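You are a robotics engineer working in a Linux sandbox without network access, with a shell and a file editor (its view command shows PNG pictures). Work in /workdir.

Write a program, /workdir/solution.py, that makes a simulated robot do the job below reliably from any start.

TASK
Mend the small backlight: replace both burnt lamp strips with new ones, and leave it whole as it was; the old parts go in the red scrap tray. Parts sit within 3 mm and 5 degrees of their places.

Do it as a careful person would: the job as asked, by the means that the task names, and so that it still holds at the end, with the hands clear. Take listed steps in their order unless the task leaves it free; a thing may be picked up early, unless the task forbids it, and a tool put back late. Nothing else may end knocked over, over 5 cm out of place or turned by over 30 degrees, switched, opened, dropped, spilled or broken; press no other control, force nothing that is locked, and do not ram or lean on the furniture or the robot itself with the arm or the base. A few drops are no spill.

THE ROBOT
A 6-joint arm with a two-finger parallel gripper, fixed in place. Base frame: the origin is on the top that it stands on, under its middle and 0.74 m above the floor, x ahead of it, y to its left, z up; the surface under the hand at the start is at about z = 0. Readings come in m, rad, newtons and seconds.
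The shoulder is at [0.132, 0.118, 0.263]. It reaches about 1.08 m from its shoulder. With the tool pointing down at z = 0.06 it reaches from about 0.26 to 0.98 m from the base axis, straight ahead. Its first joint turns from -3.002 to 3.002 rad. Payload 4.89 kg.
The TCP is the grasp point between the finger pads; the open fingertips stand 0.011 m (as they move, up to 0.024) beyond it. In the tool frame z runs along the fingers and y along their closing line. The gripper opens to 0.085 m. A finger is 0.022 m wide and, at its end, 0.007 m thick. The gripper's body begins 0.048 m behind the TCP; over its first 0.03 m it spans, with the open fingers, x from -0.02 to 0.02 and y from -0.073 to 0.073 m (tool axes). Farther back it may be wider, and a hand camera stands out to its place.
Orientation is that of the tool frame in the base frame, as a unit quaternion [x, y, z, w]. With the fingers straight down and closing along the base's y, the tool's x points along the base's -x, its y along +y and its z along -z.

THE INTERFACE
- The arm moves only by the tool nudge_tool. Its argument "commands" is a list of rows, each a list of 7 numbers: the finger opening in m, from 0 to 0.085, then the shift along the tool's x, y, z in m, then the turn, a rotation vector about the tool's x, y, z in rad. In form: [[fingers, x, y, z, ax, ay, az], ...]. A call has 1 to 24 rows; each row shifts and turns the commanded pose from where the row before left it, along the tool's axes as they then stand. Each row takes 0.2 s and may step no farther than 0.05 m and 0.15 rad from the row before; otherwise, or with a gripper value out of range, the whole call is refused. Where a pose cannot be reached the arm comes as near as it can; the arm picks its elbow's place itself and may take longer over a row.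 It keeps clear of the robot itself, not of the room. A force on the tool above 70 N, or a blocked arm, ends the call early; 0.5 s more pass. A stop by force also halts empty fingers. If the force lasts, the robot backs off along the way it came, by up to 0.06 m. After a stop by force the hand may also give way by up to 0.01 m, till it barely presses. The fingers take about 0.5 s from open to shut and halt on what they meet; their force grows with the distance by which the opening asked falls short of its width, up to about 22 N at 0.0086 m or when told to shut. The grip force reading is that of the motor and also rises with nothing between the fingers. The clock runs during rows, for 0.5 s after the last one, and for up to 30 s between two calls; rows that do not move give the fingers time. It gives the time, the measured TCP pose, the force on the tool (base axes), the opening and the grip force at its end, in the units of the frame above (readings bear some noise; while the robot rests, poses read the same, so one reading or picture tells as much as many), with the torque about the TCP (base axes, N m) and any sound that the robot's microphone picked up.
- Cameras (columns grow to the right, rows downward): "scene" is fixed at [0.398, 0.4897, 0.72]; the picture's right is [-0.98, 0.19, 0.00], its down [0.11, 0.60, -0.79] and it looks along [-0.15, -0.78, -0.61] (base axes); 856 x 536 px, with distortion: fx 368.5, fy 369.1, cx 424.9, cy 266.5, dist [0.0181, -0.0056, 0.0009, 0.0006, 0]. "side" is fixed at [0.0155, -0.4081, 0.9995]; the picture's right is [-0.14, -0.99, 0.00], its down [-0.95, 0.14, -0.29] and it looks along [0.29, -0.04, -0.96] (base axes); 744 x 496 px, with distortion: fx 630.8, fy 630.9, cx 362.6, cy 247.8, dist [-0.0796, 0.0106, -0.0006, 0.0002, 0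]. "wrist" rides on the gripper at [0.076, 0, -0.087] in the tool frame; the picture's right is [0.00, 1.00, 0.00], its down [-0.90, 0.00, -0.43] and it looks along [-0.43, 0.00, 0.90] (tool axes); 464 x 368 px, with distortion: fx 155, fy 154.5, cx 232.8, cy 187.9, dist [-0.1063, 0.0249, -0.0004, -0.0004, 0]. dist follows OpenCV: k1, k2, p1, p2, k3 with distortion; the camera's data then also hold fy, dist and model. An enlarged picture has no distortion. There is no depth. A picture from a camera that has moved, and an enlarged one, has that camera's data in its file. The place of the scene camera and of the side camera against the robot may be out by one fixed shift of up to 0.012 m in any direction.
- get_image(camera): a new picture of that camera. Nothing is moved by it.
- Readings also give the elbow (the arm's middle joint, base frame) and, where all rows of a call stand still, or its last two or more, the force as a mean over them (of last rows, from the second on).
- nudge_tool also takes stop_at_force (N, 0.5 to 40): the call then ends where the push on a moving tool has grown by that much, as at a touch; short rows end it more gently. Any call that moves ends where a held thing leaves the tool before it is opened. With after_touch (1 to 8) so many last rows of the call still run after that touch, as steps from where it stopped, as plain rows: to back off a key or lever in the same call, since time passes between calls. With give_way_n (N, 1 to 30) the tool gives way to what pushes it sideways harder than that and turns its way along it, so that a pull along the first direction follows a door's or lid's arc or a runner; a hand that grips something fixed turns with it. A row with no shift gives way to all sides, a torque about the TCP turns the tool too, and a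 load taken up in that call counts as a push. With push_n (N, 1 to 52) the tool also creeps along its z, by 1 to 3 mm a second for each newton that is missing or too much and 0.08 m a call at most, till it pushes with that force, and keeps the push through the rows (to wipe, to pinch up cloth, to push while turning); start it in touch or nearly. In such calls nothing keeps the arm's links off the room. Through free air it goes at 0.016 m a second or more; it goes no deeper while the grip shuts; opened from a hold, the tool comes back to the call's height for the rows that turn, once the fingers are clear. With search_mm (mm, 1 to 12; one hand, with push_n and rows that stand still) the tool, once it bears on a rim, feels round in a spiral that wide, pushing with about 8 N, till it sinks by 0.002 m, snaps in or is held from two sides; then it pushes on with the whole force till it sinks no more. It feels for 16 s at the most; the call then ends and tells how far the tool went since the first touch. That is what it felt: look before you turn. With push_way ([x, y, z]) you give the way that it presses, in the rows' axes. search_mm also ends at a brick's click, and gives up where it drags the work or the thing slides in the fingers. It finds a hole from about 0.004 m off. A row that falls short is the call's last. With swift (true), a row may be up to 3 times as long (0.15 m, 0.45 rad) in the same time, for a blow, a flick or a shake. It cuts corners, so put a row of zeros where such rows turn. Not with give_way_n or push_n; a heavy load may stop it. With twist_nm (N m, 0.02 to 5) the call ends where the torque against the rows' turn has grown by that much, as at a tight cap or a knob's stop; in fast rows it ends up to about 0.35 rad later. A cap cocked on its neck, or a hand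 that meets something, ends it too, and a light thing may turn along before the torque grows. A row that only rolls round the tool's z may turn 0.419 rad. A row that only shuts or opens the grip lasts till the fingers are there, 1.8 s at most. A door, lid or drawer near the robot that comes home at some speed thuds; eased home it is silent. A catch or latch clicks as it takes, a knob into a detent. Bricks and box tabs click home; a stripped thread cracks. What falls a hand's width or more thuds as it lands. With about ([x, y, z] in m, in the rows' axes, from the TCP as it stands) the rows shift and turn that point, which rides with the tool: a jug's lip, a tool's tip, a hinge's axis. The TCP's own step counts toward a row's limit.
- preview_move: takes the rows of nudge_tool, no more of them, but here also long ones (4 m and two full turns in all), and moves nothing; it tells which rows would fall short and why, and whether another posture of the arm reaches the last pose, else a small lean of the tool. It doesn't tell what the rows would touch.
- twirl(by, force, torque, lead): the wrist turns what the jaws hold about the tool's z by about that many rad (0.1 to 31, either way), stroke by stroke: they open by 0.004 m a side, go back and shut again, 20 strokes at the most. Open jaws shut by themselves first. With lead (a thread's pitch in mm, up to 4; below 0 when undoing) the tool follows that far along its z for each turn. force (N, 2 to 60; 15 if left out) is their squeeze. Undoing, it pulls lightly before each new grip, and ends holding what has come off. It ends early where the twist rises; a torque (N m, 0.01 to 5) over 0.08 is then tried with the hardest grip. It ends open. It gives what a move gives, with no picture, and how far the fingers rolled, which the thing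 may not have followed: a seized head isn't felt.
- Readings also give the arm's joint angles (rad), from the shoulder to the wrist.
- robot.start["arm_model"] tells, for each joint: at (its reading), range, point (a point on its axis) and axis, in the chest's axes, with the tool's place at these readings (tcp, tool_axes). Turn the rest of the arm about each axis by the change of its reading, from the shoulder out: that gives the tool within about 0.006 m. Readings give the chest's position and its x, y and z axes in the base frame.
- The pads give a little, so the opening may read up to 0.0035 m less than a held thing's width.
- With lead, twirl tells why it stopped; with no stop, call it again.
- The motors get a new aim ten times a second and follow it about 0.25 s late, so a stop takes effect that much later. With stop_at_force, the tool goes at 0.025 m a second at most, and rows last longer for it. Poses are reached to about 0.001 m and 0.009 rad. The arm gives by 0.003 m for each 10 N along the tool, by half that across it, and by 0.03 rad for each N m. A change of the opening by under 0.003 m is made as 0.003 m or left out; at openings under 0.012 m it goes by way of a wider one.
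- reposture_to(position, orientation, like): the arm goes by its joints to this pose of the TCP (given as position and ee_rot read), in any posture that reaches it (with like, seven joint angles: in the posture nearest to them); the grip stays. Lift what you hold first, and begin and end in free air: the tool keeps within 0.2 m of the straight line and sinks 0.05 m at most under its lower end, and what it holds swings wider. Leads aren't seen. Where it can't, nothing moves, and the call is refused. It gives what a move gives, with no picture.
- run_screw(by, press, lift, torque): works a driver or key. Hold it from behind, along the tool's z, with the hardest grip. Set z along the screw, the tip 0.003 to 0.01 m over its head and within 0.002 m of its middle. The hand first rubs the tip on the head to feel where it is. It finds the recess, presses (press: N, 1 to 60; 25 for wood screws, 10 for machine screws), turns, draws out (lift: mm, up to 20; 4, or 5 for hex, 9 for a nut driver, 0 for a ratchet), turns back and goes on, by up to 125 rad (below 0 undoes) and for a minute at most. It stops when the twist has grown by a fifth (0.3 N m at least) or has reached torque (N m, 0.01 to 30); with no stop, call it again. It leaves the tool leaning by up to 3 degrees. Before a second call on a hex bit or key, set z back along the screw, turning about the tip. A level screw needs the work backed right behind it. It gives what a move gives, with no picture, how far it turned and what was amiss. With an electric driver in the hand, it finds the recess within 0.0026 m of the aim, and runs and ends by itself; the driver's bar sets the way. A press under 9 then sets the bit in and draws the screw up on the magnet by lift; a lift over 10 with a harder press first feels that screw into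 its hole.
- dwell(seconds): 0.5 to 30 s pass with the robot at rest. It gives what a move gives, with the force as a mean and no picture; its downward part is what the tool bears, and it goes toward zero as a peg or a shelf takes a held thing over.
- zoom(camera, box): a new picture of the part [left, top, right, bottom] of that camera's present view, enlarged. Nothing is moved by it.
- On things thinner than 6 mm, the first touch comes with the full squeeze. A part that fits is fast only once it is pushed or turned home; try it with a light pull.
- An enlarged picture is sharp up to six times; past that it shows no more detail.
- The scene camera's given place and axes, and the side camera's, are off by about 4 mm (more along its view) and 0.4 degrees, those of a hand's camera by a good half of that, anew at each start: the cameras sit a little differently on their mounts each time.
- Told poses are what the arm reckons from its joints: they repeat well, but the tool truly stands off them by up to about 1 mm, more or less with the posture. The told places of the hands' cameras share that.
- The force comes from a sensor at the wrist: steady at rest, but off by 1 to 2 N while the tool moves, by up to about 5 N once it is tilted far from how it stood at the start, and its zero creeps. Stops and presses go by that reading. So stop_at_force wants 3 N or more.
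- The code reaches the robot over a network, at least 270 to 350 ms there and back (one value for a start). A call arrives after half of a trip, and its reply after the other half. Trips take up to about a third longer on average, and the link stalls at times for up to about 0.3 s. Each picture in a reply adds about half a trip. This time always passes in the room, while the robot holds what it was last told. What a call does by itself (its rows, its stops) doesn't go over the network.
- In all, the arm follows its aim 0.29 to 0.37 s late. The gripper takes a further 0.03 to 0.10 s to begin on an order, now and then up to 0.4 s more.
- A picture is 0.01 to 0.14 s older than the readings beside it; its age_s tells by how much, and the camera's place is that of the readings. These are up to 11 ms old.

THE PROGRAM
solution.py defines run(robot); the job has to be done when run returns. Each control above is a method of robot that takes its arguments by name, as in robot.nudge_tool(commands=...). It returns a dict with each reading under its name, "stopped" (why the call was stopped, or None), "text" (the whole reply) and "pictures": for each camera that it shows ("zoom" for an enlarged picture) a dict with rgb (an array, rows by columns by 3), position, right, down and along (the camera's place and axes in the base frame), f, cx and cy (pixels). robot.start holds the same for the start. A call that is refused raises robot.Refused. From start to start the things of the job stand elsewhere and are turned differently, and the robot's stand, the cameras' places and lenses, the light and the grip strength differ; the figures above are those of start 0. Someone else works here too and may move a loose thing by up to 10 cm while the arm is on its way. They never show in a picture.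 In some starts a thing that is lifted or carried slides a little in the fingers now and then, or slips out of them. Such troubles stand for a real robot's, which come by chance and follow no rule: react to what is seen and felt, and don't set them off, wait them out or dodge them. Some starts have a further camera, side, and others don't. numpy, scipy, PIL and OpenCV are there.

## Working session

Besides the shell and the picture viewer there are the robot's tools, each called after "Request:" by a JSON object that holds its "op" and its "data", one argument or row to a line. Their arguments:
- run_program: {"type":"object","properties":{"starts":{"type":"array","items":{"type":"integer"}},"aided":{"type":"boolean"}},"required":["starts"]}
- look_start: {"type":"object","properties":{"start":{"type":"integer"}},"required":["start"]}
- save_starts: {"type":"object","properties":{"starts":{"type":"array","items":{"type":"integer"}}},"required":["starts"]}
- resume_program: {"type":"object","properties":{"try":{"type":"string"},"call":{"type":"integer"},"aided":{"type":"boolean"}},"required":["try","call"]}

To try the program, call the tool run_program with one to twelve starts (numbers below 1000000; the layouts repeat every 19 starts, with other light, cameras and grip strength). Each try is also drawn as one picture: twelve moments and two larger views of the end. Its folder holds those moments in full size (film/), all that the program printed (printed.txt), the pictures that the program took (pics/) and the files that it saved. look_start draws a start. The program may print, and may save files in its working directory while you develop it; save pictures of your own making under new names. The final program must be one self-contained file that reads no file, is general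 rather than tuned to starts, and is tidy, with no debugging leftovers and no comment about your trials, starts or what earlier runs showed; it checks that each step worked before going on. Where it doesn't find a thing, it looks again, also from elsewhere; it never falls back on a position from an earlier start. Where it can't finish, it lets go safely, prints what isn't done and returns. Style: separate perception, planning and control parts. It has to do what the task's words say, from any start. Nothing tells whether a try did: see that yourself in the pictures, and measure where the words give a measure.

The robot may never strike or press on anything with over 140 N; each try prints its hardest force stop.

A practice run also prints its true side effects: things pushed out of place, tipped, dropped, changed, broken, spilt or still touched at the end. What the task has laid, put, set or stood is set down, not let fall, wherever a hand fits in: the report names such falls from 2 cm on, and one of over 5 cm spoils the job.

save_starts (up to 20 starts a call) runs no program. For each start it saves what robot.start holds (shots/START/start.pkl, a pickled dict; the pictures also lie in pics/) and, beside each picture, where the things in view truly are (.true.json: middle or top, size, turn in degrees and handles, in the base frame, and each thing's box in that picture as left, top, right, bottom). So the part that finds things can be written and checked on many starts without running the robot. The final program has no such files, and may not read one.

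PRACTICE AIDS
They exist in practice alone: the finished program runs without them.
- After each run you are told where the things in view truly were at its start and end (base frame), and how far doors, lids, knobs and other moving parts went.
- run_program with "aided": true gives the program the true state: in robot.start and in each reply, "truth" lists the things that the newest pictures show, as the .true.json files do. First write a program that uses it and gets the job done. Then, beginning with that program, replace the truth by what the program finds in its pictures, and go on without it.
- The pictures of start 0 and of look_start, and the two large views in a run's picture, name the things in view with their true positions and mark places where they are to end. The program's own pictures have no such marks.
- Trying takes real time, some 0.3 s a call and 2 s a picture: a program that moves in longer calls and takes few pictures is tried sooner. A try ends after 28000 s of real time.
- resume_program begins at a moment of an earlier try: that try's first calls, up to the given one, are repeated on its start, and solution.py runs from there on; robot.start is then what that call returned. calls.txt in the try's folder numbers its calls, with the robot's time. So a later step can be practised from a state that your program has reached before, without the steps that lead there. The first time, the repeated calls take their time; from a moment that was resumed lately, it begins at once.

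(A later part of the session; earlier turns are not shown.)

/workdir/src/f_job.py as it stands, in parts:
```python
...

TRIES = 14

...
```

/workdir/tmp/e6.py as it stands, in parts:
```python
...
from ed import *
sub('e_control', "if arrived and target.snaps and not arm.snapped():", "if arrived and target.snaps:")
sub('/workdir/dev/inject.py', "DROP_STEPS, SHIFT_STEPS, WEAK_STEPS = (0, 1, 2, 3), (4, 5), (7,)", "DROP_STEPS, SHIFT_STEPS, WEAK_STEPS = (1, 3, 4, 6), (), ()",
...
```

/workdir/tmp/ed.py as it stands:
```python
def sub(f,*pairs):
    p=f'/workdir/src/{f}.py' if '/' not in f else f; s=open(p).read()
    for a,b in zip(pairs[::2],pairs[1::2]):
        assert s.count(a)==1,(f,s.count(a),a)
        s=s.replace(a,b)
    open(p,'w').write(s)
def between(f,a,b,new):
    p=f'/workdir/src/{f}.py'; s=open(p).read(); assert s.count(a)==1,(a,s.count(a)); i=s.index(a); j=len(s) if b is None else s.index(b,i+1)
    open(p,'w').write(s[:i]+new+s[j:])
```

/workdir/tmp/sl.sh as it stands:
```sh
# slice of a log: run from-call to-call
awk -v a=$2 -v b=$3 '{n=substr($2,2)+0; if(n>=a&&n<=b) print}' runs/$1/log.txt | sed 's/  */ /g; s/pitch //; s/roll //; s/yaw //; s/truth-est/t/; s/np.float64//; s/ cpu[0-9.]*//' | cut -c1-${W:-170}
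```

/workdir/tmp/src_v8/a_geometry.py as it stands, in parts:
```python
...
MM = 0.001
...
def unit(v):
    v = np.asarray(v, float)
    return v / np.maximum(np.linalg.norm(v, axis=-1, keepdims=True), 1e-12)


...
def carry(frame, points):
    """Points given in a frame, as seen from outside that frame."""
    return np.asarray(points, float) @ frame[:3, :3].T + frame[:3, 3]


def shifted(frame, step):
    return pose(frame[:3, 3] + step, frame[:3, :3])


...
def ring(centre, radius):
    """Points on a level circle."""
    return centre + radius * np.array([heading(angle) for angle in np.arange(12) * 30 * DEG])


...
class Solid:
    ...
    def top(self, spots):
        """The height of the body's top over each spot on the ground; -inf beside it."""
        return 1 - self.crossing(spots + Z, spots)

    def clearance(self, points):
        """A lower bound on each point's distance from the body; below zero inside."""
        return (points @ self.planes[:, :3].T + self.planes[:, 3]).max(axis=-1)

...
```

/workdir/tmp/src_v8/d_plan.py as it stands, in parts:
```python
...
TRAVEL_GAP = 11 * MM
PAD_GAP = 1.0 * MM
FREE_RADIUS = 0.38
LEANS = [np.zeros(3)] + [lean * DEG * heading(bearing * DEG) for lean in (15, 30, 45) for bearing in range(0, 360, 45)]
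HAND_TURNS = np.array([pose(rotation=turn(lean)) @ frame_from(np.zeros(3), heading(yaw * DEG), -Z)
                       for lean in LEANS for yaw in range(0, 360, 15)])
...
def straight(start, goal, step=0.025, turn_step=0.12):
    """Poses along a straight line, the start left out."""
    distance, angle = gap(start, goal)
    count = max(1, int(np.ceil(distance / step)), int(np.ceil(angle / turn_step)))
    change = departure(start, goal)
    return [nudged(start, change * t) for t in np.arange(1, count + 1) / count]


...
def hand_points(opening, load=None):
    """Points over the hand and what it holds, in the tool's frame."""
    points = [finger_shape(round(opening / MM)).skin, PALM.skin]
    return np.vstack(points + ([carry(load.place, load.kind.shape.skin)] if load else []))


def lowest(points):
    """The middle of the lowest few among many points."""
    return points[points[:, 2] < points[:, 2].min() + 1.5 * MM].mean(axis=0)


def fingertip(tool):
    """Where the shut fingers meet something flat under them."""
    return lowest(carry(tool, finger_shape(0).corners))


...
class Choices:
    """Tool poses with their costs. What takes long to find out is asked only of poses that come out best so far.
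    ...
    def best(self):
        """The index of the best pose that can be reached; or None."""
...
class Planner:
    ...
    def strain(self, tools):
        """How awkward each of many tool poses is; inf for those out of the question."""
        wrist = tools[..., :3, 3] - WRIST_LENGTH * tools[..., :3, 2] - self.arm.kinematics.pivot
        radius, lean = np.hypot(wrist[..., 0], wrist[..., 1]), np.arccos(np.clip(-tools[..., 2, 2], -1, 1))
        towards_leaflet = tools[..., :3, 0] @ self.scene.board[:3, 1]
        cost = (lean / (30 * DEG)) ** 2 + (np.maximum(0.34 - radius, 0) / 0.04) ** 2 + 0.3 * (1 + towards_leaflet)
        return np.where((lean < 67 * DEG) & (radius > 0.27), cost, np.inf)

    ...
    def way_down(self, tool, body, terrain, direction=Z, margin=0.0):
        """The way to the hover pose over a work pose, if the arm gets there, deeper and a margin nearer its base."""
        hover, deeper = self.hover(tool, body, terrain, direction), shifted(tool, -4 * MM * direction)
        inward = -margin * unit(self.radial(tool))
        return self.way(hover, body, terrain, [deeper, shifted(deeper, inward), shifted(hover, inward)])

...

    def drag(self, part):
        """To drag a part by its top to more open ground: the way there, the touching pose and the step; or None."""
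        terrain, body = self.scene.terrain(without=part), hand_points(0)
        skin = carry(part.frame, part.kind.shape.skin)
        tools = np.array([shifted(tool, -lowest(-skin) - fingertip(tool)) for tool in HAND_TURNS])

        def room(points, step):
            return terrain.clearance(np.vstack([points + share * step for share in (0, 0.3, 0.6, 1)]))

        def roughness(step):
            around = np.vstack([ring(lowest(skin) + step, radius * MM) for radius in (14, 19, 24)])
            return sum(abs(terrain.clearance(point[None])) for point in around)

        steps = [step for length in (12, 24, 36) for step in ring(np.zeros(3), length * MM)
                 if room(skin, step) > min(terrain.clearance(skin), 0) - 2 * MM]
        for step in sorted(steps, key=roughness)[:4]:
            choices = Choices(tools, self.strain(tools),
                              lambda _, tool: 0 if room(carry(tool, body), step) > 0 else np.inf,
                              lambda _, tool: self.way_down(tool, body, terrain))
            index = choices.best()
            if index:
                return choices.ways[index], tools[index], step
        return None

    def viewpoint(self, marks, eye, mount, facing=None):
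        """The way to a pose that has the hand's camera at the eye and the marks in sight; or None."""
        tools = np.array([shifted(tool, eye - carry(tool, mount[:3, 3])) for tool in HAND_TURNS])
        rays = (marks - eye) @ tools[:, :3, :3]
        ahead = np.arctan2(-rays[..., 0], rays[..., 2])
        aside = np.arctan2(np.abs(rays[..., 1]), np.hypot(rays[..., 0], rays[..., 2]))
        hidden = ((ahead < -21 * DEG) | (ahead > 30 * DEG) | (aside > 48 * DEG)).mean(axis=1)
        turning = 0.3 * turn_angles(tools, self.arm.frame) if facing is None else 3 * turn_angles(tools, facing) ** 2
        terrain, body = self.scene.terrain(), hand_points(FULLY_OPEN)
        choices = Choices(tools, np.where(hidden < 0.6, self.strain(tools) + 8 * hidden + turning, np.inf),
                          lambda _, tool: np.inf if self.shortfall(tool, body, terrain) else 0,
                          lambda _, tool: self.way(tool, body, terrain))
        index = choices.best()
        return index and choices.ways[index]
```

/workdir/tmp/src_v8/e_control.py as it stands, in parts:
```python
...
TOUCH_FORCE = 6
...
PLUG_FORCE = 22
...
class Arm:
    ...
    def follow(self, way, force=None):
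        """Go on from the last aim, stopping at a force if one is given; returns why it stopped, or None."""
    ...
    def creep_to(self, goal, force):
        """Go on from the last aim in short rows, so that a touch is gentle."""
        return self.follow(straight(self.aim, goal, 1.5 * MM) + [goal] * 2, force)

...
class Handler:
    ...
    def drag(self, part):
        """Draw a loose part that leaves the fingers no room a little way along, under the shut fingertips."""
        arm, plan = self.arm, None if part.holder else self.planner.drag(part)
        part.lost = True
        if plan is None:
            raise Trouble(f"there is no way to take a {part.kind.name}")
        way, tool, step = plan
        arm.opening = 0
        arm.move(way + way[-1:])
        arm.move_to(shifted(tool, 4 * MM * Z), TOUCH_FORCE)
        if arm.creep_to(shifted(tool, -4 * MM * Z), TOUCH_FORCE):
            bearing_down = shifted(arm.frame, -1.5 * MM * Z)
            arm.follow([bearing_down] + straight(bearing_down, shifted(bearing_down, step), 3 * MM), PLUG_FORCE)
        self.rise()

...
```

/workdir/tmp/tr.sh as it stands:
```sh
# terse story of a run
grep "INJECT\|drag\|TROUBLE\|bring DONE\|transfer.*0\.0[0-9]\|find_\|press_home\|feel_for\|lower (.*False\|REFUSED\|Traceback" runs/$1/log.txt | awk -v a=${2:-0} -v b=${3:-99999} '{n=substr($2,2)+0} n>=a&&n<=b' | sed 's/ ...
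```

```bash
cd /workdir && W=175 sh tmp/sl.sh 033_start633 30 460 | grep -v "preview\|look_from\|None)\|g85\|sightings" | head -52; grep preview runs/033_start633/log.txt | sed 's/.*(row [0-9]*: //; s/;.*//' | sort | uniq -c
```

```text
 149.7 #32 fit004 peg n76 like 0.47 [-150.1 -38.0 22.6 | -90.1 -3.6 10.7] moved [ -3.3 0.6 -10.4] [14.6 -3.3 0. ] t [ -19.6 -101.3 0.5]
 156.2 #36 fit005 peg n75 like 0.94 [-270.9 -191.9 7.0 | -140.1 89.2 129.8] moved [-7.3 2.1 4. ] [ 0.4 90.5 0.5] t [-1.3 0.1 0.1]
 165.3 #42 fit006 peg n76 like 0.95 [-270.9 -192.0 6.7 | 175.1 89.2 85.0] moved [ 0.3 0. -0.1] [ 0.1 -0.6 0.2] t [-1.2 0.1 0.3]
 165.3 #42 find_part
 165.3 #43 drag ('[-274.9 -188.8 38.7 | -164.5 -14.5 -4.0]', array([12., 0., 0.]))
 200.1 #44 mv16 g0 f- [-275.5 -188.3 83.5 | -164.4 -14.7 -4.2] F [-0.9 0.1 0.1] w0.0/36 
 202.8 #45 mv4 g0 f6 [-274.6 -188.7 42.2 | -164.4 -14.6 -3.8] F [-0.2 -0.1 1. ] w0.0/35 
 204.9 #46 mv8 g0 f6 [-274.0 -189.0 38.6 | -164.4 -14.6 -3.8] F [ 0.2 -0.3 2. ] w0.0/36 stopped in row 6: the force on the tool changed by as much as was aske
 206.8 #47 mv5 g0 f22 [-274.6 -177.5 37.2 | -164.4 -14.6 -3.8] F [-0.7 0.2 0.9] w0.0/35 
 209.1 #48 mv6 g0 f- [-273.4 -180.0 83.0 | -164.4 -14.6 -3.8] F [-0.7 0.4 0.6] w0.0/35 
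 209.1 #48 drag
 259.7 #157 fit007 peg n76 like 0.96 [-273.4 -194.7 6.8 | 179.9 86.8 91.6] moved [-0.1 2.5 -2.8] [1.7 0.1 2.5] t [-1.4 -0.1 0.2]
 259.7 #157 find_part
 259.7 #176 drag ('[-277.0 -191.6 38.7 | -164.5 -14.5 -4.0]', array([12., 0., 0.]))
 301.3 #177 mv9 g0 f- [-276.6 -191.3 82.5 | -164.6 -14.3 -3.8] F [-0.6 0.6 0.6] w0.0/31 
 304.0 #178 mv3 g0 f6 [-277.1 -191.8 43.1 | -164.5 -14.7 -4.4] F [-0.4 0.5 1.1] w0.0/31 
 306.0 #179 mv8 g0 f6 [-277.0 -191.4 38.7 | -164.5 -14.7 -4.4] F [ 0.2 -0.5 2.8] w0.0/31 stopped in row 6: the force on the tool changed by as much as was aske
 308.1 #180 mv6 g0 f22 [-277.6 -180.2 37.3 | -164.5 -14.7 -4.3] F [-1. 0.4 0.2] w0.0/31 
 310.2 #181 mv6 g0 f- [-276.6 -182.5 82.7 | -164.5 -14.7 -4.4] F [-0.2 0.2 0.7] w0.0/31 
 310.2 #181 drag
 362.0 #294 fit008 peg n76 like 0.94 [-273.1 -197.6 6.5 | 179.5 82.5 91.2] moved [ 0.2 -0.4 -2.8] [-0.1 0.1 4.3] t [-1.6 0.2 0.5]
 362.0 #294 find_part
 362.0 #306 drag ('[-278.1 -186.9 38.7 | -18.4 14.5 -26.6]', array([12., 0., 0.]))
 401.7 #307 mv24 g0 f- [-190.9 -170.6 84.5 | -18.9 14.2 -26.6] F [-0.1 0.4 1.6] w0.0/32 
 403.8 #308 mv6 g0 f- [-278.0 -186.1 83.9 | -18.9 14.3 -26.7] F [-0.2 0.6 1.3] w0.0/32 
 406.6 #309 mv4 g0 f6 [-278.3 -186.9 43.3 | -18.4 14.3 -26.7] F [-0.4 0.1 1.8] w0.0/32 
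 408.9 #310 mv8 g0 f6 [-278.4 -186.9 37.4 | -18.4 14.3 -26.7] F [-0.3 0.6 4. ] w0.0/32 stopped in row 7: the force on the tool changed by as much as was aske
 410.8 #311 mv5 g0 f22 [-277.8 -175.2 36.7 | -18.4 14.3 -26.7] F [-0.5 1.4 4.5] w0.0/32 
 413.1 #312 mv7 g0 f- [-274.0 -152.5 82.4 | -18.4 14.3 -26.7] F [-0.6 0.6 0.8] w0.0/31 
 413.1 #312 drag
 465.6 #419 fit009 peg n76 like 0.94 [-273.1 -198.1 6.8 | 177.2 79.8 91.0] moved [-0.2 0. -0.5] [ 2.2 -0.3 2.6] t [-1.1 0.4 0.2]
 465.6 #419 find_part
 465.6 #441 drag ('[-277.6 -186.8 38.9 | -18.4 14.5 -26.6]', array([12., 0., 0.]))
 505.6 #442 mv24 g0 f- [-190.1 -170.0 83.3 | -18.3 14.1 -26.6] F [ 0.3 -0.3 1.1] w0.0/36 
 507.7 #443 mv6 g0 f- [-277.0 -187.0 82.6 | -18.4 14.2 -26.7] F [-0.3 0.1 1.4] w0.0/36 
 510.5 #444 mv3 g0 f6 [-277.9 -186.8 43.3 | -18.4 14.6 -26.6] F [-1.1 -0.1 1.2] w0.0/36 
 512.8 #445 mv8 g0 f6 [-277.8 -186.6 37.6 | -18.5 14.7 -26.6] F [-0.6 0.7 3.6] w0.0/36 stopped in row 7: the force on the tool changed by as much as was aske
 514.7 #446 mv5 g0 f22 [-277.4 -174.3 35.1 | -18.3 14.7 -26.6] F [-0.7 -0.1 1.8] w0.0/36 
 517.1 #447 mv7 g0 f- [-273.1 -151.6 84.4 | -18.3 14.7 -26.6] F [-0.4 -0.3 1.3] w0.0/35 
 517.1 #447 drag
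 517.1 #447 bring TROUBLE a peg has been moved
 518.4 #448 mv1 g22 f- [-273.1 -151.6 84.3 | -18.3 14.7 -26.6] F [-0.7 -0.3 1.2] w22.0/0 
 520.2 #449 mv4 g22 f- [-271.2 -143.2 102.2 | -18.3 14.7 -26.5] F [-0.8 0.5 1.2] w22.0/0 
 520.2 #449 get_clear
 522.2 #450 END real 680
    352 the arm would meet the robot's body
```

```bash
cd /workdir && python3 - <<'E'
import sys; sys.path.insert(0,'tmp')
from ed import sub, between
between('d_plan', '    def drag(self, part):', '    def viewpoint(', '''    def drag(self, part):
        """To draw a part to more open ground: the way there, the pose level with its top and the stroke; or None.

        The shut fingertips hook behind the part where there is room for that, and else press on its top.
        """
        terrain, occupied, body = self.scene.terrain(without=part), self.scene.terrain(), hand_points(0)
        skin = carry(part.frame, part.kind.shape.skin)
        on_top = [shifted(tool, -lowest(-skin) - fingertip(tool)) for tool in HAND_TURNS]
        run_ups, run_up_costs = np.array([0, 9, 13, 17, 22]) * MM, np.array([[4], [0], [0.2], [0.4], [0.6]])

        def room(points, step):
            return terrain.clearance(np.vstack([points + share * step for share in (0, 0.3, 0.6, 1)]))

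        def roughness(step):
            around = np.vstack([ring(lowest(skin) + step, radius * MM) for radius in (14, 19, 24, 50)])
            return sum(abs(terrain.clearance(point[None])) for point in around)

        def hindrance(step, index, tool):
            run_up = run_ups[index[0]]
            points = carry(tool, body) - Z * (HOOK_DEPTH if run_up else 0)
            lands_on_part = run_up and occupied.clearance(points) < 0
            return np.inf if lands_on_part or room(points, step + run_up * unit(step)) < 0 else 0

        steps = [step for length in (12, 24, 36) for step in ring(np.zeros(3), length * MM)
                 if room(skin, step) > min(terrain.clearance(skin), 0) - 2 * MM]
        for step in sorted(steps, key=roughness)[:4]:
            tools = np.array([[shifted(tool, -run_up * unit(step)) for tool in on_top] for run_up in run_ups])
            choices = Choices(tools, self.strain(tools) + run_up_costs, functools.partial(hindrance, step),
                              lambda _, tool: self.way_down(tool, body, terrain))
            index = choices.best()
            if index:
                return choices.ways[index], tools[index], step + run_ups[index[0]] * unit(step)
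        return None

''')
sub('d_plan', 'PAD_GAP = 1.0 * MM\n', 'PAD_GAP = 1.0 * MM\nHOOK_DEPTH = 4 * MM\n')
sub('e_control',
'''        """Draw a loose part that leaves the fingers no room a little way along, under the shut fingertips."""
''','''        """Draw a loose part that leaves the fingers no room a little way along, with the shut fingertips."""
''',
'''        way, tool, step = plan
''','''        way, tool, stroke = plan
''',
'''        if arm.creep_to(shifted(tool, -4 * MM * Z), TOUCH_FORCE):
            bearing_down = shifted(arm.frame, -1.5 * MM * Z)
            arm.follow([bearing_down] + straight(bearing_down, shifted(bearing_down, step), 3 * MM), PLUG_FORCE)
''','''        on_top = arm.creep_to(shifted(tool, -HOOK_DEPTH * Z), TOUCH_FORCE)
        start = shifted(arm.frame, -1.5 * MM * Z) if on_top else arm.aim
        arm.follow([start] + straight(start, shifted(start, stroke), 3 * MM), PLUG_FORCE if on_top else TOUCH_FORCE)
''')
E
sed -i 's/^TRIES = 14/TRIES = 7/' src/f_job.py; sh build.sh dev/resume.py; sed -i 's/^TRIES = 7/TRIES = 14/' src/f_job.py
```

```text
1946 solution.py
```

Request:
{"op": "resume_program", "data": {
  "try": "029_start633",
  "call": 53,
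  "aided": true
}}

```text
start 633: the program ran to its end; ended at 620 s after 567 calls; force stops 0; side effects: none; picture: runs/034_start633/film.png
truly, at the start (base frame, m): white lamp strip middle [0.338, -0.144, 0.015], turned 142.0 degrees; spacer peg middle [0.236, -0.37, 0.03], turned -90.0 degrees; white lamp strip middle [0.292, -0.47, 0.025], turned -90.0 degrees; spacer peg middle [0.236, -0.47, 0.03], turned -90.0 degrees; white lamp strip middle [0.395, -0.277, 0.017], turned -107.0 degrees; spacer peg middle [0.236, -0.57, 0.03], turned -90.0 degrees; white lamp strip middle [0.292, -0.67, 0.025], turned -90.0 degrees; spacer peg middle [0.236, -0.67, 0.03], turned -90.0 degrees; burnt lamp strip middle [0.292, -0.37, 0.025], turned -90.0 degrees; burnt lamp strip middle [0.292, -0.57, 0.025], turned -90.0 degrees; scrap tray top [0.292, -0.825, 0.012], turned -90.0 degrees; leaflet middle [0.565, -0.563, 0.133], turned -91.0 degrees; backlight pan middle [0.292, -0.52, 0.017], turned -90.0 degrees; grey job board middle [0.292, -0.525, 0.01], turned -90.0 degrees
truly, at the end (base frame, m): white lamp strip middle [0.338, -0.144, 0.015], turned 142.0 degrees; spacer peg middle [0.181, -0.19, 0.027], turned 38.0 degrees; white lamp strip middle [0.292, -0.47, 0.025], turned -90.0 degrees; spacer peg middle [0.236, -0.47, 0.03], turned -90.0 degrees; white lamp strip middle [0.395, -0.277, 0.017], turned -109.0 degrees; spacer peg middle [0.236, -0.57, 0.03], turned -90.0 degrees; white lamp strip middle [0.292, -0.67, 0.025], turned -90.0 degrees; spacer peg middle [0.236, -0.67, 0.03], turned -90.0 degrees; burnt lamp strip middle [0.292, -0.37, 0.025], turned -90.0 degrees; burnt lamp strip middle [0.292, -0.57, 0.025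], turned -90.0 degrees; scrap tray top [0.292, -0.825, 0.012], turned -90.0 degrees; grey job board middle [0.292, -0.525, 0.01], turned -90.0 degrees; backlight pan middle [0.292, -0.52, 0.017], turned -90.0 degrees
Stopped: first move done.
Not done: take out the peg of strip 1; scrap the burnt one of strip 1; plug in the new one of strip 1; put back the peg of strip 1; take out the peg of strip 3; scrap the burnt one of strip 3; plug in the new one of strip 3; put back the peg of strip 3; make sure that the burnt strips have stayed in the tray.
```

```bash
cd /workdir && grep -n "TRIES" src/*.py | head && sh tmp/tr.sh 034_start633 | tail -60
```

```text
src/f_job.py:7:TRIES = 14
src/f_job.py:93:        for _ in range(TRIES):
#19 transfer ('peg', 'peg block', 48, (0.15, 0.013, '[-150.0 -53.5 49.9 | -90.0 -15.0 -0.0]'))
#22 take !! a peg is not where it was expected
#42 find_part
#45 drag ('[-277.4 -185.9 39.7 | -180.0 -30.0 -0.0]', array([ -0., -33., 0.]))
#50 drag
#96 look_from !! there is no way to a viewpoint
#99 find_part
#110 drag ('[-278.2 -176.1 39.5 | -18.4 14.5 -26.6]', array([-16.5, -28.6, 0. ]))
#116 drag
#217 find_part
#348 drag ('[-244.4 -216.0 37.8 | -45.0 -0.0 -15.0]', array([29., 0., 0.]))
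#353 drag
#479 look_from !! there is no way to a viewpoint
#482 find_part
#511 transfer ('peg', 'backlight', 36, (0.26, 0.013, '[-235.3 -194.2 29.2 | -87.4 -13.7 -16.2]'))
#516 transfer ('peg', 'peg block', 48, ((1.17), 0.013, '[21.6 34.7 40.4 | -180.0 -45.0 0.0]'))
#541 find_part
#544 transfer ('peg', 'peg block', 48, ((1.17), 0.013, '[-5.6 33.9 40.5 | 178.7 30.4 -3.2]'))
#563 bring DONE peg -> peg block real 885
```

```bash
cd /workdir && cat build.sh && diff -r tmp/src_v8 src; cat dev/inject.py
```

```text
cd /workdir; cat src/[a-f]_*.py > solution.py; [ "$1" = final ] || cat dev/shim.py $1 >> solution.py; python3 -m pyflakes solution.py 2>/dev/null; python3 -m py_compile solution.py; wc -l solution.py
diff -r tmp/src_v8/d_plan.py src/d_plan.py
9a10
> HOOK_DEPTH = 4 * MM
459,460c460,464
<         """To drag a part by its top to more open ground: the way there, the touching pose and the step; or None."""
<         terrain, body = self.scene.terrain(without=part), hand_points(0)
---
>         """To draw a part to more open ground: the way there, the pose level with its top and the stroke; or None.
> 
>         The shut fingertips hook behind the part where there is room for that, and else press on its top.
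>         """
>         terrain, occupied, body = self.scene.terrain(without=part), self.scene.terrain(), hand_points(0)
462c466,467
<         tools = np.array([shifted(tool, -lowest(-skin) - fingertip(tool)) for tool in HAND_TURNS])
---
>         on_top = [shifted(tool, -lowest(-skin) - fingertip(tool)) for tool in HAND_TURNS]
>         run_ups, run_up_costs = np.array([0, 9, 13, 17, 22]) * MM, np.array([[4], [0], [0.2], [0.4], [0.6]])
468c473
<             around = np.vstack([ring(lowest(skin) + step, radius * MM) for radius in (14, 19, 24)])
---
>             around = np.vstack([ring(lowest(skin) + step, radius * MM) for radius in (14, 19, 24, 50)])
470a476,481
>         def hindrance(step, index, tool):
>             run_up = run_ups[index[0]]
>             points = carry(tool, body) - Z * (HOOK_DEPTH if run_up else 0)
>             lands_on_part = run_up and occupied.clearance(points) < 0
>             return np.inf if lands_on_part or room(points, step + run_up * unit(step)) < 0 else 0
> 
474,475c485,486
<             choices = Choices(tools, self.strain(tools),
<                               lambda _, tool: 0 if room(carry(tool, body), step) > 0 else np.inf,
---
>             tools = np.array([[shifted(tool, -run_up * unit(step)) for tool in on_top] for run_up in run_ups])
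>             choices = Choices(tools, self.strain(tools) + run_up_costs, functools.partial(hindrance, step),
479c490
<                 return choices.ways[index], tools[index], step
---
>                 return choices.ways[index], tools[index], step + run_ups[index[0]] * unit(step)
diff -r tmp/src_v8/e_control.py src/e_control.py
335c335
<         """Draw a loose part that leaves the fingers no room a little way along, under the shut fingertips."""
---
>         """Draw a loose part that leaves the fingers no room a little way along, with the shut fingertips."""
340c340
<         way, tool, step = plan
---
>         way, tool, stroke = plan
344,346c344,346
<         if arm.creep_to(shifted(tool, -4 * MM * Z), TOUCH_FORCE):
<             bearing_down = shifted(arm.frame, -1.5 * MM * Z)
<             arm.follow([bearing_down] + straight(bearing_down, shifted(bearing_down, step), 3 * MM), PLUG_FORCE)
---
>         on_top = arm.creep_to(shifted(tool, -HOOK_DEPTH * Z), TOUCH_FORCE)
>         start = shifted(arm.frame, -1.5 * MM * Z) if on_top else arm.aim
>         arm.follow([start] + straight(start, shifted(start, stroke), 3 * MM), PLUG_FORCE if on_top else TOUCH_FORCE)


# ---------------- development fault injection ----------------
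import zlib as _z
_I = dict(takes=0, done=0, fired=set(), rng=None)
_lu = Handler.line_up
def _line_up(s, target):
    if _I['rng'] is None: _I['rng'] = np.random.default_rng(_z.crc32(_S['job'].robot.start['pictures']['scene']['rgb'].tobytes()))
    step = 9 - len(_S['job'].to_do); rng = _I['rng']
    if step in DROP_STEPS and step not in _I['fired']:
        _I['fired'].add(step)
        plan = s.planner.placement(s.part, s.grip, target, 0, 0)
        if plan:
            way = plan[1]; n = max(1, int(len(way) * rng.uniform(0.05, 0.95))); s.arm.move(way[:n])
            _log('INJECT drop', s.part.kind.name, _fr(s.part.frame)); s.arm.set_fingers(s.grip.opening); s.arm.set_fingers(0)
            raise Trouble('injected slip')
    if step in SHIFT_STEPS and step not in _I['fired']:
        _I['fired'].add(step); f = target.fixture
        f.put(shifted(f.frame, 0.07 * heading(rng.uniform(0, 6.28))) @ spin(Z, rng.uniform(-.3, .3))); _log('INJECT shift', f.kind.name, _fr(f.frame))
    return _lu(s, target)
Handler.line_up = _line_up
_ct = Arm.creep_to
def _creep(s, goal, force):
    step = 9 - len(_S['job'].to_do)
    if step in WEAK_STEPS and force in (PLUG_FORCE, GUIDE_FORCE):
        _log('INJECT weak push'); return _ct(s, goal, 3) if force == GUIDE_FORCE else None
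    return _ct(s, goal, force)
Arm.creep_to = _creep
DROP_STEPS, SHIFT_STEPS, WEAK_STEPS = (0, 3, 4, 7), (), ()
```

```bash
cd /workdir && sh build.sh dev/inject.py
```

```text
1959 solution.py
```

Request:
{"op": "run_program", "data": {
  "starts": [356,375,342,366,369,363,361,352],
  "aided": true
}}

```text
start 356: the program ran to its end; ended at 867 s after 466 calls; force stops 0; side effects: none; picture: runs/035_start356/film.png
truly, at the start (base frame, m): white lamp strip middle [0.856, -0.289, 0.015], turned -137.0 degrees; spacer peg middle [0.63, -0.236, 0.03], turned -180.0 degrees; white lamp strip middle [0.53, -0.292, 0.025], turned -180.0 degrees; spacer peg middle [0.53, -0.236, 0.03], turned -180.0 degrees; white lamp strip middle [0.75, -0.317, 0.022], turned 180.0 degrees; spacer peg middle [0.43, -0.236, 0.03], turned -180.0 degrees; white lamp strip middle [0.33, -0.292, 0.025], turned -180.0 degrees; spacer peg middle [0.33, -0.236, 0.03], turned -180.0 degrees; burnt lamp strip middle [0.63, -0.292, 0.025], turned -180.0 degrees; burnt lamp strip middle [0.43, -0.292, 0.025], turned -180.0 degrees; scrap tray top [0.175, -0.292, 0.012], turned -180.0 degrees
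truly, at the end (base frame, m): white lamp strip middle [0.43, -0.292, 0.025], turned 180.0 degrees; spacer peg middle [0.63, -0.236, 0.029], turned -13.0 degrees; white lamp strip middle [0.53, -0.292, 0.025], turned 180.0 degrees; spacer peg middle [0.53, -0.236, 0.03], turned 180.0 degrees; white lamp strip middle [0.63, -0.292, 0.025], turned -180.0 degrees; spacer peg middle [0.43, -0.236, 0.029], turned -172.0 degrees; white lamp strip middle [0.33, -0.292, 0.025], turned 180.0 degrees; spacer peg middle [0.33, -0.236, 0.03], turned 180.0 degrees; burnt lamp strip middle [0.193, -0.305, 0.022], turned 180.0 degrees; burnt lamp strip middle [0.167, -0.306, 0.021], turned 180.0 degrees; scrap tray top [0.175, -0.292, 0.012], turned 180.0 degrees; red scrap tray middle [0.175, -0.292, 0.021], turned 180.0 degrees; backlight pan middle [0.48, -0.292, 0.017], turned 180.0 degrees; grey job board middle [0.475, -0.292, 0.01], turned 180.0 degrees; leaflet middle [0.45, -0.54, 0.133], turned -180.0 degrees
The backlight is mended.

start 375: the program ran to its end; ended at 760 s after 434 calls; force stops 0; side effects: none; picture: runs/035_start375/film.png
truly, at the start (base frame, m): white lamp strip middle [0.856, -0.289, 0.015], turned -137.0 degrees; spacer peg middle [0.63, -0.236, 0.03], turned -180.0 degrees; white lamp strip middle [0.53, -0.292, 0.025], turned -180.0 degrees; spacer peg middle [0.53, -0.236, 0.03], turned -180.0 degrees; white lamp strip middle [0.75, -0.317, 0.022], turned 180.0 degrees; spacer peg middle [0.43, -0.236, 0.03], turned -180.0 degrees; white lamp strip middle [0.33, -0.292, 0.025], turned -180.0 degrees; spacer peg middle [0.33, -0.236, 0.03], turned -180.0 degrees; burnt lamp strip middle [0.63, -0.292, 0.025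], turned -180.0 degrees; burnt lamp strip middle [0.43, -0.292, 0.025], turned -180.0 degrees; scrap tray top [0.175, -0.292, 0.012], turned -180.0 degrees; red scrap tray middle [0.175, -0.292, 0.021], turned -180.0 degrees; leaflet middle [0.45, -0.54, 0.133], turned -180.0 degrees; backlight pan middle [0.48, -0.292, 0.017], turned -180.0 degrees; grey job board middle [0.475, -0.292, 0.01], turned -180.0 degrees
truly, at the end (base frame, m): white lamp strip middle [0.43, -0.292, 0.025], turned 180.0 degrees; spacer peg middle [0.63, -0.236, 0.029], turned -174.0 degrees; white lamp strip middle [0.53, -0.292, 0.025], turned 180.0 degrees; spacer peg middle [0.53, -0.236, 0.03], turned 180.0 degrees; white lamp strip middle [0.63, -0.292, 0.025], turned -180.0 degrees; spacer peg middle [0.43, -0.236, 0.029], turned -28.0 degrees; white lamp strip middle [0.33, -0.292, 0.025], turned 180.0 degrees; spacer peg middle [0.33, -0.236, 0.03], turned 180.0 degrees; burnt lamp strip middle [0.193, -0.306, 0.022], turned 180.0 degrees; burnt lamp strip middle [0.167, -0.305, 0.021], turned -180.0 degrees; scrap tray top [0.175, -0.292, 0.012], turned 180.0 degrees; red scrap tray middle [0.175, -0.292, 0.021], turned 180.0 degrees; backlight pan middle [0.48, -0.292, 0.017], turned 180.0 degrees; grey job board middle [0.475, -0.292, 0.01], turned 180.0 degrees; leaflet middle [0.45, -0.54, 0.133], turned -180.0 degrees
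The backlight is mended.

start 342: the program ran to its end; ended at 708 s after 425 calls; force stops 0; side effects: none; picture: runs/035_start342/film.png
truly, at the start (base frame, m): white lamp strip middle [0.401, -0.163, 0.018], turned 55.0 degrees; spacer peg middle [0.236, -0.37, 0.03], turned -90.0 degrees; white lamp strip middle [0.292, -0.47, 0.025], turned -90.0 degrees; spacer peg middle [0.236, -0.47, 0.03], turned -90.0 degrees; white lamp strip middle [0.317, -0.25, 0.022], turned -90.0 degrees; spacer peg middle [0.236, -0.57, 0.03], turned -90.0 degrees; white lamp strip middle [0.292, -0.67, 0.025], turned -90.0 degrees; spacer peg middle [0.236, -0.67, 0.03], turned -90.0 degrees; burnt lamp strip middle [0.292, -0.37, 0.025], turned -90.0 degrees; burnt lamp strip middle [0.292, -0.57, 0.025], turned -90.0 degrees; scrap tray top [0.292, -0.825, 0.012], turned -90.0 degrees; backlight pan middle [0.292, -0.52, 0.017], turned -90.0 degrees; grey job board middle [0.292, -0.525, 0.01], turned -90.0 degrees; red scrap tray middle [0.292, -0.825, 0.021], turned -90.0 degrees
truly, at the end (base frame, m): white lamp strip middle [0.292, -0.37, 0.025], turned -90.0 degrees; spacer peg middle [0.236, -0.37, 0.029], turned 66.0 degrees; white lamp strip middle [0.292, -0.47, 0.025], turned -90.0 degrees; spacer peg middle [0.236, -0.47, 0.03], turned -90.0 degrees; white lamp strip middle [0.292, -0.57, 0.025], turned -90.0 degrees; spacer peg middle [0.236, -0.57, 0.029], turned 82.0 degrees; white lamp strip middle [0.292, -0.67, 0.025], turned -90.0 degrees; spacer peg middle [0.236, -0.67, 0.03], turned -90.0 degrees; burnt lamp strip middle [0.305, -0.844, 0.022], turned -90.0 degrees; burnt lamp strip middle [0.279, -0.807, 0.022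], turned -90.0 degrees; scrap tray top [0.292, -0.825, 0.012], turned -90.0 degrees; red scrap tray middle [0.292, -0.825, 0.021], turned -90.0 degrees; backlight pan middle [0.292, -0.52, 0.017], turned -90.0 degrees; grey job board middle [0.292, -0.525, 0.01], turned -90.0 degrees; leaflet middle [0.556, -0.575, 0.133], turned -90.0 degrees
truly, parts that move: brown mailer right inner wall turns from 90 (shut) to 0 (open) degrees: 0 at the start, 0 to 0 on the way, 0 at the end; brown mailer right wall top turns from 90 (shut) to 0 (open) degrees: 0 at the start, 0 to 0 on the way, 0 at the end; brown mailer right lid wing turns from 90 (shut) to 0 (open) degrees: 0 at the start, 0 to 0 on the way, 0 at the end; brown mailer right back ear turns from 90 (shut) to 0 (open) degrees: 0 at the start, 0 to 0 on the way, 0 at the end
The backlight is mended.

start 366: the program ran to its end; ended at 690 s after 427 calls; force stops 0; side effects: none; picture: runs/035_start366/film.png
truly, at the start (base frame, m): white lamp strip middle [0.344, -0.108, 0.018], turned 92.0 degrees; spacer peg middle [0.236, -0.32, 0.03], turned -90.0 degrees; white lamp strip middle [0.292, -0.42, 0.025], turned -90.0 degrees; spacer peg middle [0.236, -0.42, 0.03], turned -90.0 degrees; white lamp strip middle [0.317, -0.2, 0.022], turned -90.0 degrees; spacer peg middle [0.236, -0.52, 0.03], turned -90.0 degrees; white lamp strip middle [0.292, -0.62, 0.025], turned -90.0 degrees; spacer peg middle [0.236, -0.62, 0.03], turned -90.0 degrees; burnt lamp strip middle [0.292, -0.32, 0.025], turned -90.0 degrees; burnt lamp strip middle [0.292, -0.52, 0.025], turned -90.0 degrees; scrap tray top [0.292, -0.775, 0.012], turned -90.0 degrees; leaflet middle [0.57, -0.48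, 0.133], turned -92.0 degrees
truly, at the end (base frame, m): white lamp strip middle [0.292, -0.52, 0.025], turned -90.0 degrees; spacer peg middle [0.236, -0.32, 0.029], turned 179.0 degrees; white lamp strip middle [0.292, -0.42, 0.025], turned -90.0 degrees; spacer peg middle [0.236, -0.42, 0.03], turned -90.0 degrees; white lamp strip middle [0.292, -0.32, 0.025], turned -90.0 degrees; spacer peg middle [0.236, -0.52, 0.029], turned 5.0 degrees; white lamp strip middle [0.292, -0.62, 0.025], turned -90.0 degrees; spacer peg middle [0.236, -0.62, 0.03], turned -90.0 degrees; burnt lamp strip middle [0.306, -0.793, 0.022], turned -90.0 degrees; burnt lamp strip middle [0.28, -0.757, 0.022], turned -90.0 degrees; scrap tray top [0.292, -0.775, 0.012], turned -90.0 degrees; red scrap tray middle [0.292, -0.775, 0.021], turned -90.0 degrees; backlight pan middle [0.292, -0.47, 0.017], turned -90.0 degrees; grey job board middle [0.292, -0.475, 0.01], turned -90.0 degrees; leaflet middle [0.57, -0.48, 0.133], turned -92.0 degrees
The backlight is mended.

start 369: the program ran to its end; ended at 726 s after 437 calls; force stops 0; side effects: none; picture: runs/035_start369/film.png
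truly, at the start (base frame, m): white lamp strip middle [0.863, -0.315, 0.01], turned -163.0 degrees; spacer peg middle [0.63, -0.236, 0.03], turned 180.0 degrees; white lamp strip middle [0.53, -0.292, 0.025], turned 180.0 degrees; spacer peg middle [0.53, -0.236, 0.03], turned 180.0 degrees; white lamp strip middle [0.75, -0.317, 0.022], turned 180.0 degrees; spacer peg middle [0.43, -0.236, 0.03], turned 180.0 degrees; white lamp strip middle [0.33, -0.292, 0.025], turned 180.0 degrees; spacer peg middle [0.33, -0.236, 0.03], turned 180.0 degrees; burnt lamp strip middle [0.63, -0.292, 0.025], turned 180.0 degrees; burnt lamp strip middle [0.43, -0.292, 0.025], turned 180.0 degrees; scrap tray top [0.175, -0.292, 0.012], turned 180.0 degrees; red scrap tray middle [0.175, -0.292, 0.021], turned 180.0 degrees; leaflet middle [0.514, -0.554, 0.133], turned 176.0 degrees
truly, at the end (base frame, m): white lamp strip middle [0.629, -0.291, 0.025], turned -180.0 degrees; spacer peg middle [0.629, -0.235, 0.029], turned 118.0 degrees; white lamp strip middle [0.529, -0.291, 0.025], turned -180.0 degrees; spacer peg middle [0.529, -0.235, 0.03], turned -180.0 degrees; white lamp strip middle [0.429, -0.292, 0.025], turned -180.0 degrees; spacer peg middle [0.429, -0.236, 0.029], turned 119.0 degrees; white lamp strip middle [0.329, -0.292, 0.025], turned -180.0 degrees; spacer peg middle [0.329, -0.236, 0.03], turned -180.0 degrees; burnt lamp strip middle [0.193, -0.305, 0.022], turned 180.0 degrees; burnt lamp strip middle [0.167, -0.305, 0.021], turned 0.0 degrees; scrap tray top [0.175, -0.292, 0.012], turned 180.0 degrees; red scrap tray middle [0.175, -0.292, 0.021], turned 180.0 degrees; backlight pan middle [0.479, -0.291, 0.017], turned -180.0 degrees; grey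 job board middle [0.475, -0.292, 0.01], turned 180.0 degrees; leaflet middle [0.514, -0.554, 0.133], turned 176.0 degrees
The backlight is mended.

start 363: the program ran to its end; ended at 796 s after 457 calls; force stops 0; side effects: none; picture: runs/035_start363/film.png
truly, at the start (base frame, m): white lamp strip middle [0.317, -0.19, 0.022], turned -90.0 degrees; spacer peg middle [0.236, -0.37, 0.03], turned -90.0 degrees; white lamp strip middle [0.292, -0.47, 0.025], turned -90.0 degrees; spacer peg middle [0.236, -0.47, 0.03], turned -90.0 degrees; white lamp strip middle [0.317, -0.25, 0.022], turned -90.0 degrees; spacer peg middle [0.236, -0.57, 0.03], turned -90.0 degrees; white lamp strip middle [0.292, -0.67, 0.025], turned -90.0 degrees; spacer peg middle [0.236, -0.67, 0.03], turned -90.0 degrees; burnt lamp strip middle [0.292, -0.37, 0.025], turned -90.0 degrees; burnt lamp strip middle [0.292, -0.57, 0.025], turned -90.0 degrees; scrap tray top [0.292, -0.825, 0.012], turned -90.0 degrees; leaflet middle [0.552, -0.494, 0.133], turned -91.0 degrees; backlight pan middle [0.292, -0.52, 0.017], turned -90.0 degrees; grey job board middle [0.292, -0.525, 0.01], turned -90.0 degrees
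truly, at the end (base frame, m): white lamp strip middle [0.292, -0.57, 0.025], turned -90.0 degrees; spacer peg middle [0.236, -0.37, 0.029], turned -38.0 degrees; white lamp strip middle [0.292, -0.47, 0.025], turned -90.0 degrees; spacer peg middle [0.236, -0.47, 0.03], turned -90.0 degrees; white lamp strip middle [0.292, -0.37, 0.025], turned -90.0 degrees; spacer peg middle [0.236, -0.57, 0.03], turned 173.0 degrees; white lamp strip middle [0.292, -0.67, 0.025], turned -90.0 degrees; spacer peg middle [0.236, -0.67, 0.03], turned -90.0 degrees; burnt lamp strip middle [0.307, -0.842, 0.022], turned -90.0 degrees; burnt lamp strip middle [0.28, -0.807, 0.022], turned -90.0 degrees; scrap tray top [0.292, -0.825, 0.012], turned -90.0 degrees; red scrap tray middle [0.292, -0.825, 0.021], turned -90.0 degrees; backlight pan middle [0.292, -0.52, 0.017], turned -90.0 degrees; grey job board middle [0.292, -0.525, 0.01], turned -90.0 degrees; leaflet middle [0.552, -0.494, 0.133], turned -91.0 degrees
The backlight is mended.

start 361: the program ran to its end; ended at 905 s after 551 calls; force stops 0; side effects: none; picture: runs/035_start361/film.png
truly, at the start (base frame, m): white lamp strip middle [0.401, -0.163, 0.018], turned 55.0 degrees; spacer peg middle [0.236, -0.37, 0.03], turned -90.0 degrees; white lamp strip middle [0.292, -0.47, 0.025], turned -90.0 degrees; spacer peg middle [0.236, -0.47, 0.03], turned -90.0 degrees; white lamp strip middle [0.317, -0.25, 0.022], turned -90.0 degrees; spacer peg middle [0.236, -0.57, 0.03], turned -90.0 degrees; white lamp strip middle [0.292, -0.67, 0.025], turned -90.0 degrees; spacer peg middle [0.236, -0.67, 0.03], turned -90.0 degrees; burnt lamp strip middle [0.292, -0.37, 0.025], turned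 -90.0 degrees; burnt lamp strip middle [0.292, -0.57, 0.025], turned -90.0 degrees; scrap tray top [0.292, -0.825, 0.012], turned -90.0 degrees; leaflet middle [0.556, -0.575, 0.133], turned -90.0 degrees; backlight pan middle [0.292, -0.52, 0.017], turned -90.0 degrees; grey job board middle [0.292, -0.525, 0.01], turned -90.0 degrees
truly, at the end (base frame, m): white lamp strip middle [0.292, -0.37, 0.025], turned -90.0 degrees; spacer peg middle [0.236, -0.37, 0.029], turned -175.0 degrees; white lamp strip middle [0.292, -0.47, 0.025], turned -90.0 degrees; spacer peg middle [0.236, -0.47, 0.03], turned -90.0 degrees; white lamp strip middle [0.292, -0.57, 0.025], turned -90.0 degrees; spacer peg middle [0.236, -0.57, 0.03], turned 169.0 degrees; white lamp strip middle [0.292, -0.67, 0.025], turned -90.0 degrees; spacer peg middle [0.236, -0.67, 0.03], turned -90.0 degrees; burnt lamp strip middle [0.305, -0.844, 0.022], turned -90.0 degrees; burnt lamp strip middle [0.279, -0.807, 0.022], turned -90.0 degrees; scrap tray top [0.292, -0.825, 0.012], turned -90.0 degrees; red scrap tray middle [0.292, -0.825, 0.021], turned -90.0 degrees; backlight pan middle [0.292, -0.52, 0.017], turned -90.0 degrees; grey job board middle [0.292, -0.525, 0.01], turned -90.0 degrees; leaflet middle [0.556, -0.575, 0.133], turned -90.0 degrees
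The backlight is mended.

start 352: the program ran to its end; ended at 1001 s after 539 calls; force stops 0; side effects: none; picture: runs/035_start352/film.png
truly, at the start (base frame, m): white lamp strip middle [0.3, -0.153, 0.018], turned -102.0 degrees; spacer peg middle [0.236, -0.37, 0.03], turned -90.0 degrees; white lamp strip middle [0.292, -0.47, 0.025], turned -90.0 degrees; spacer peg middle [0.236, -0.47, 0.03], turned -90.0 degrees; white lamp strip middle [0.361, -0.22, 0.018], turned 81.0 degrees; spacer peg middle [0.236, -0.57, 0.03], turned -90.0 degrees; white lamp strip middle [0.292, -0.67, 0.025], turned -90.0 degrees; spacer peg middle [0.236, -0.67, 0.03], turned -90.0 degrees; burnt lamp strip middle [0.292, -0.37, 0.025], turned -90.0 degrees; burnt lamp strip middle [0.292, -0.57, 0.025], turned -90.0 degrees; scrap tray top [0.292, -0.825, 0.012], turned -90.0 degrees; leaflet middle [0.575, -0.495, 0.133], turned -92.0 degrees
truly, at the end (base frame, m): white lamp strip middle [0.292, -0.57, 0.025], turned -90.0 degrees; spacer peg middle [0.236, -0.37, 0.029], turned 63.0 degrees; white lamp strip middle [0.292, -0.47, 0.025], turned -90.0 degrees; spacer peg middle [0.236, -0.47, 0.03], turned -90.0 degrees; white lamp strip middle [0.292, -0.37, 0.025], turned -90.0 degrees; spacer peg middle [0.236, -0.57, 0.029], turned -126.0 degrees; white lamp strip middle [0.292, -0.67, 0.025], turned -90.0 degrees; spacer peg middle [0.236, -0.67, 0.03], turned -90.0 degrees; burnt lamp strip middle [0.307, -0.844, 0.022], turned -90.0 degrees; burnt lamp strip middle [0.28, -0.808, 0.022], turned -90.0 degrees; scrap tray top [0.292, -0.825, 0.012], turned -90.0 degrees; red scrap tray middle [0.292, -0.825, 0.021], turned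 -90.0 degrees; backlight pan middle [0.292, -0.52, 0.017], turned -90.0 degrees; grey job board middle [0.292, -0.525, 0.01], turned -90.0 degrees; leaflet middle [0.575, -0.495, 0.133], turned -92.0 degrees
The backlight is mended.
```

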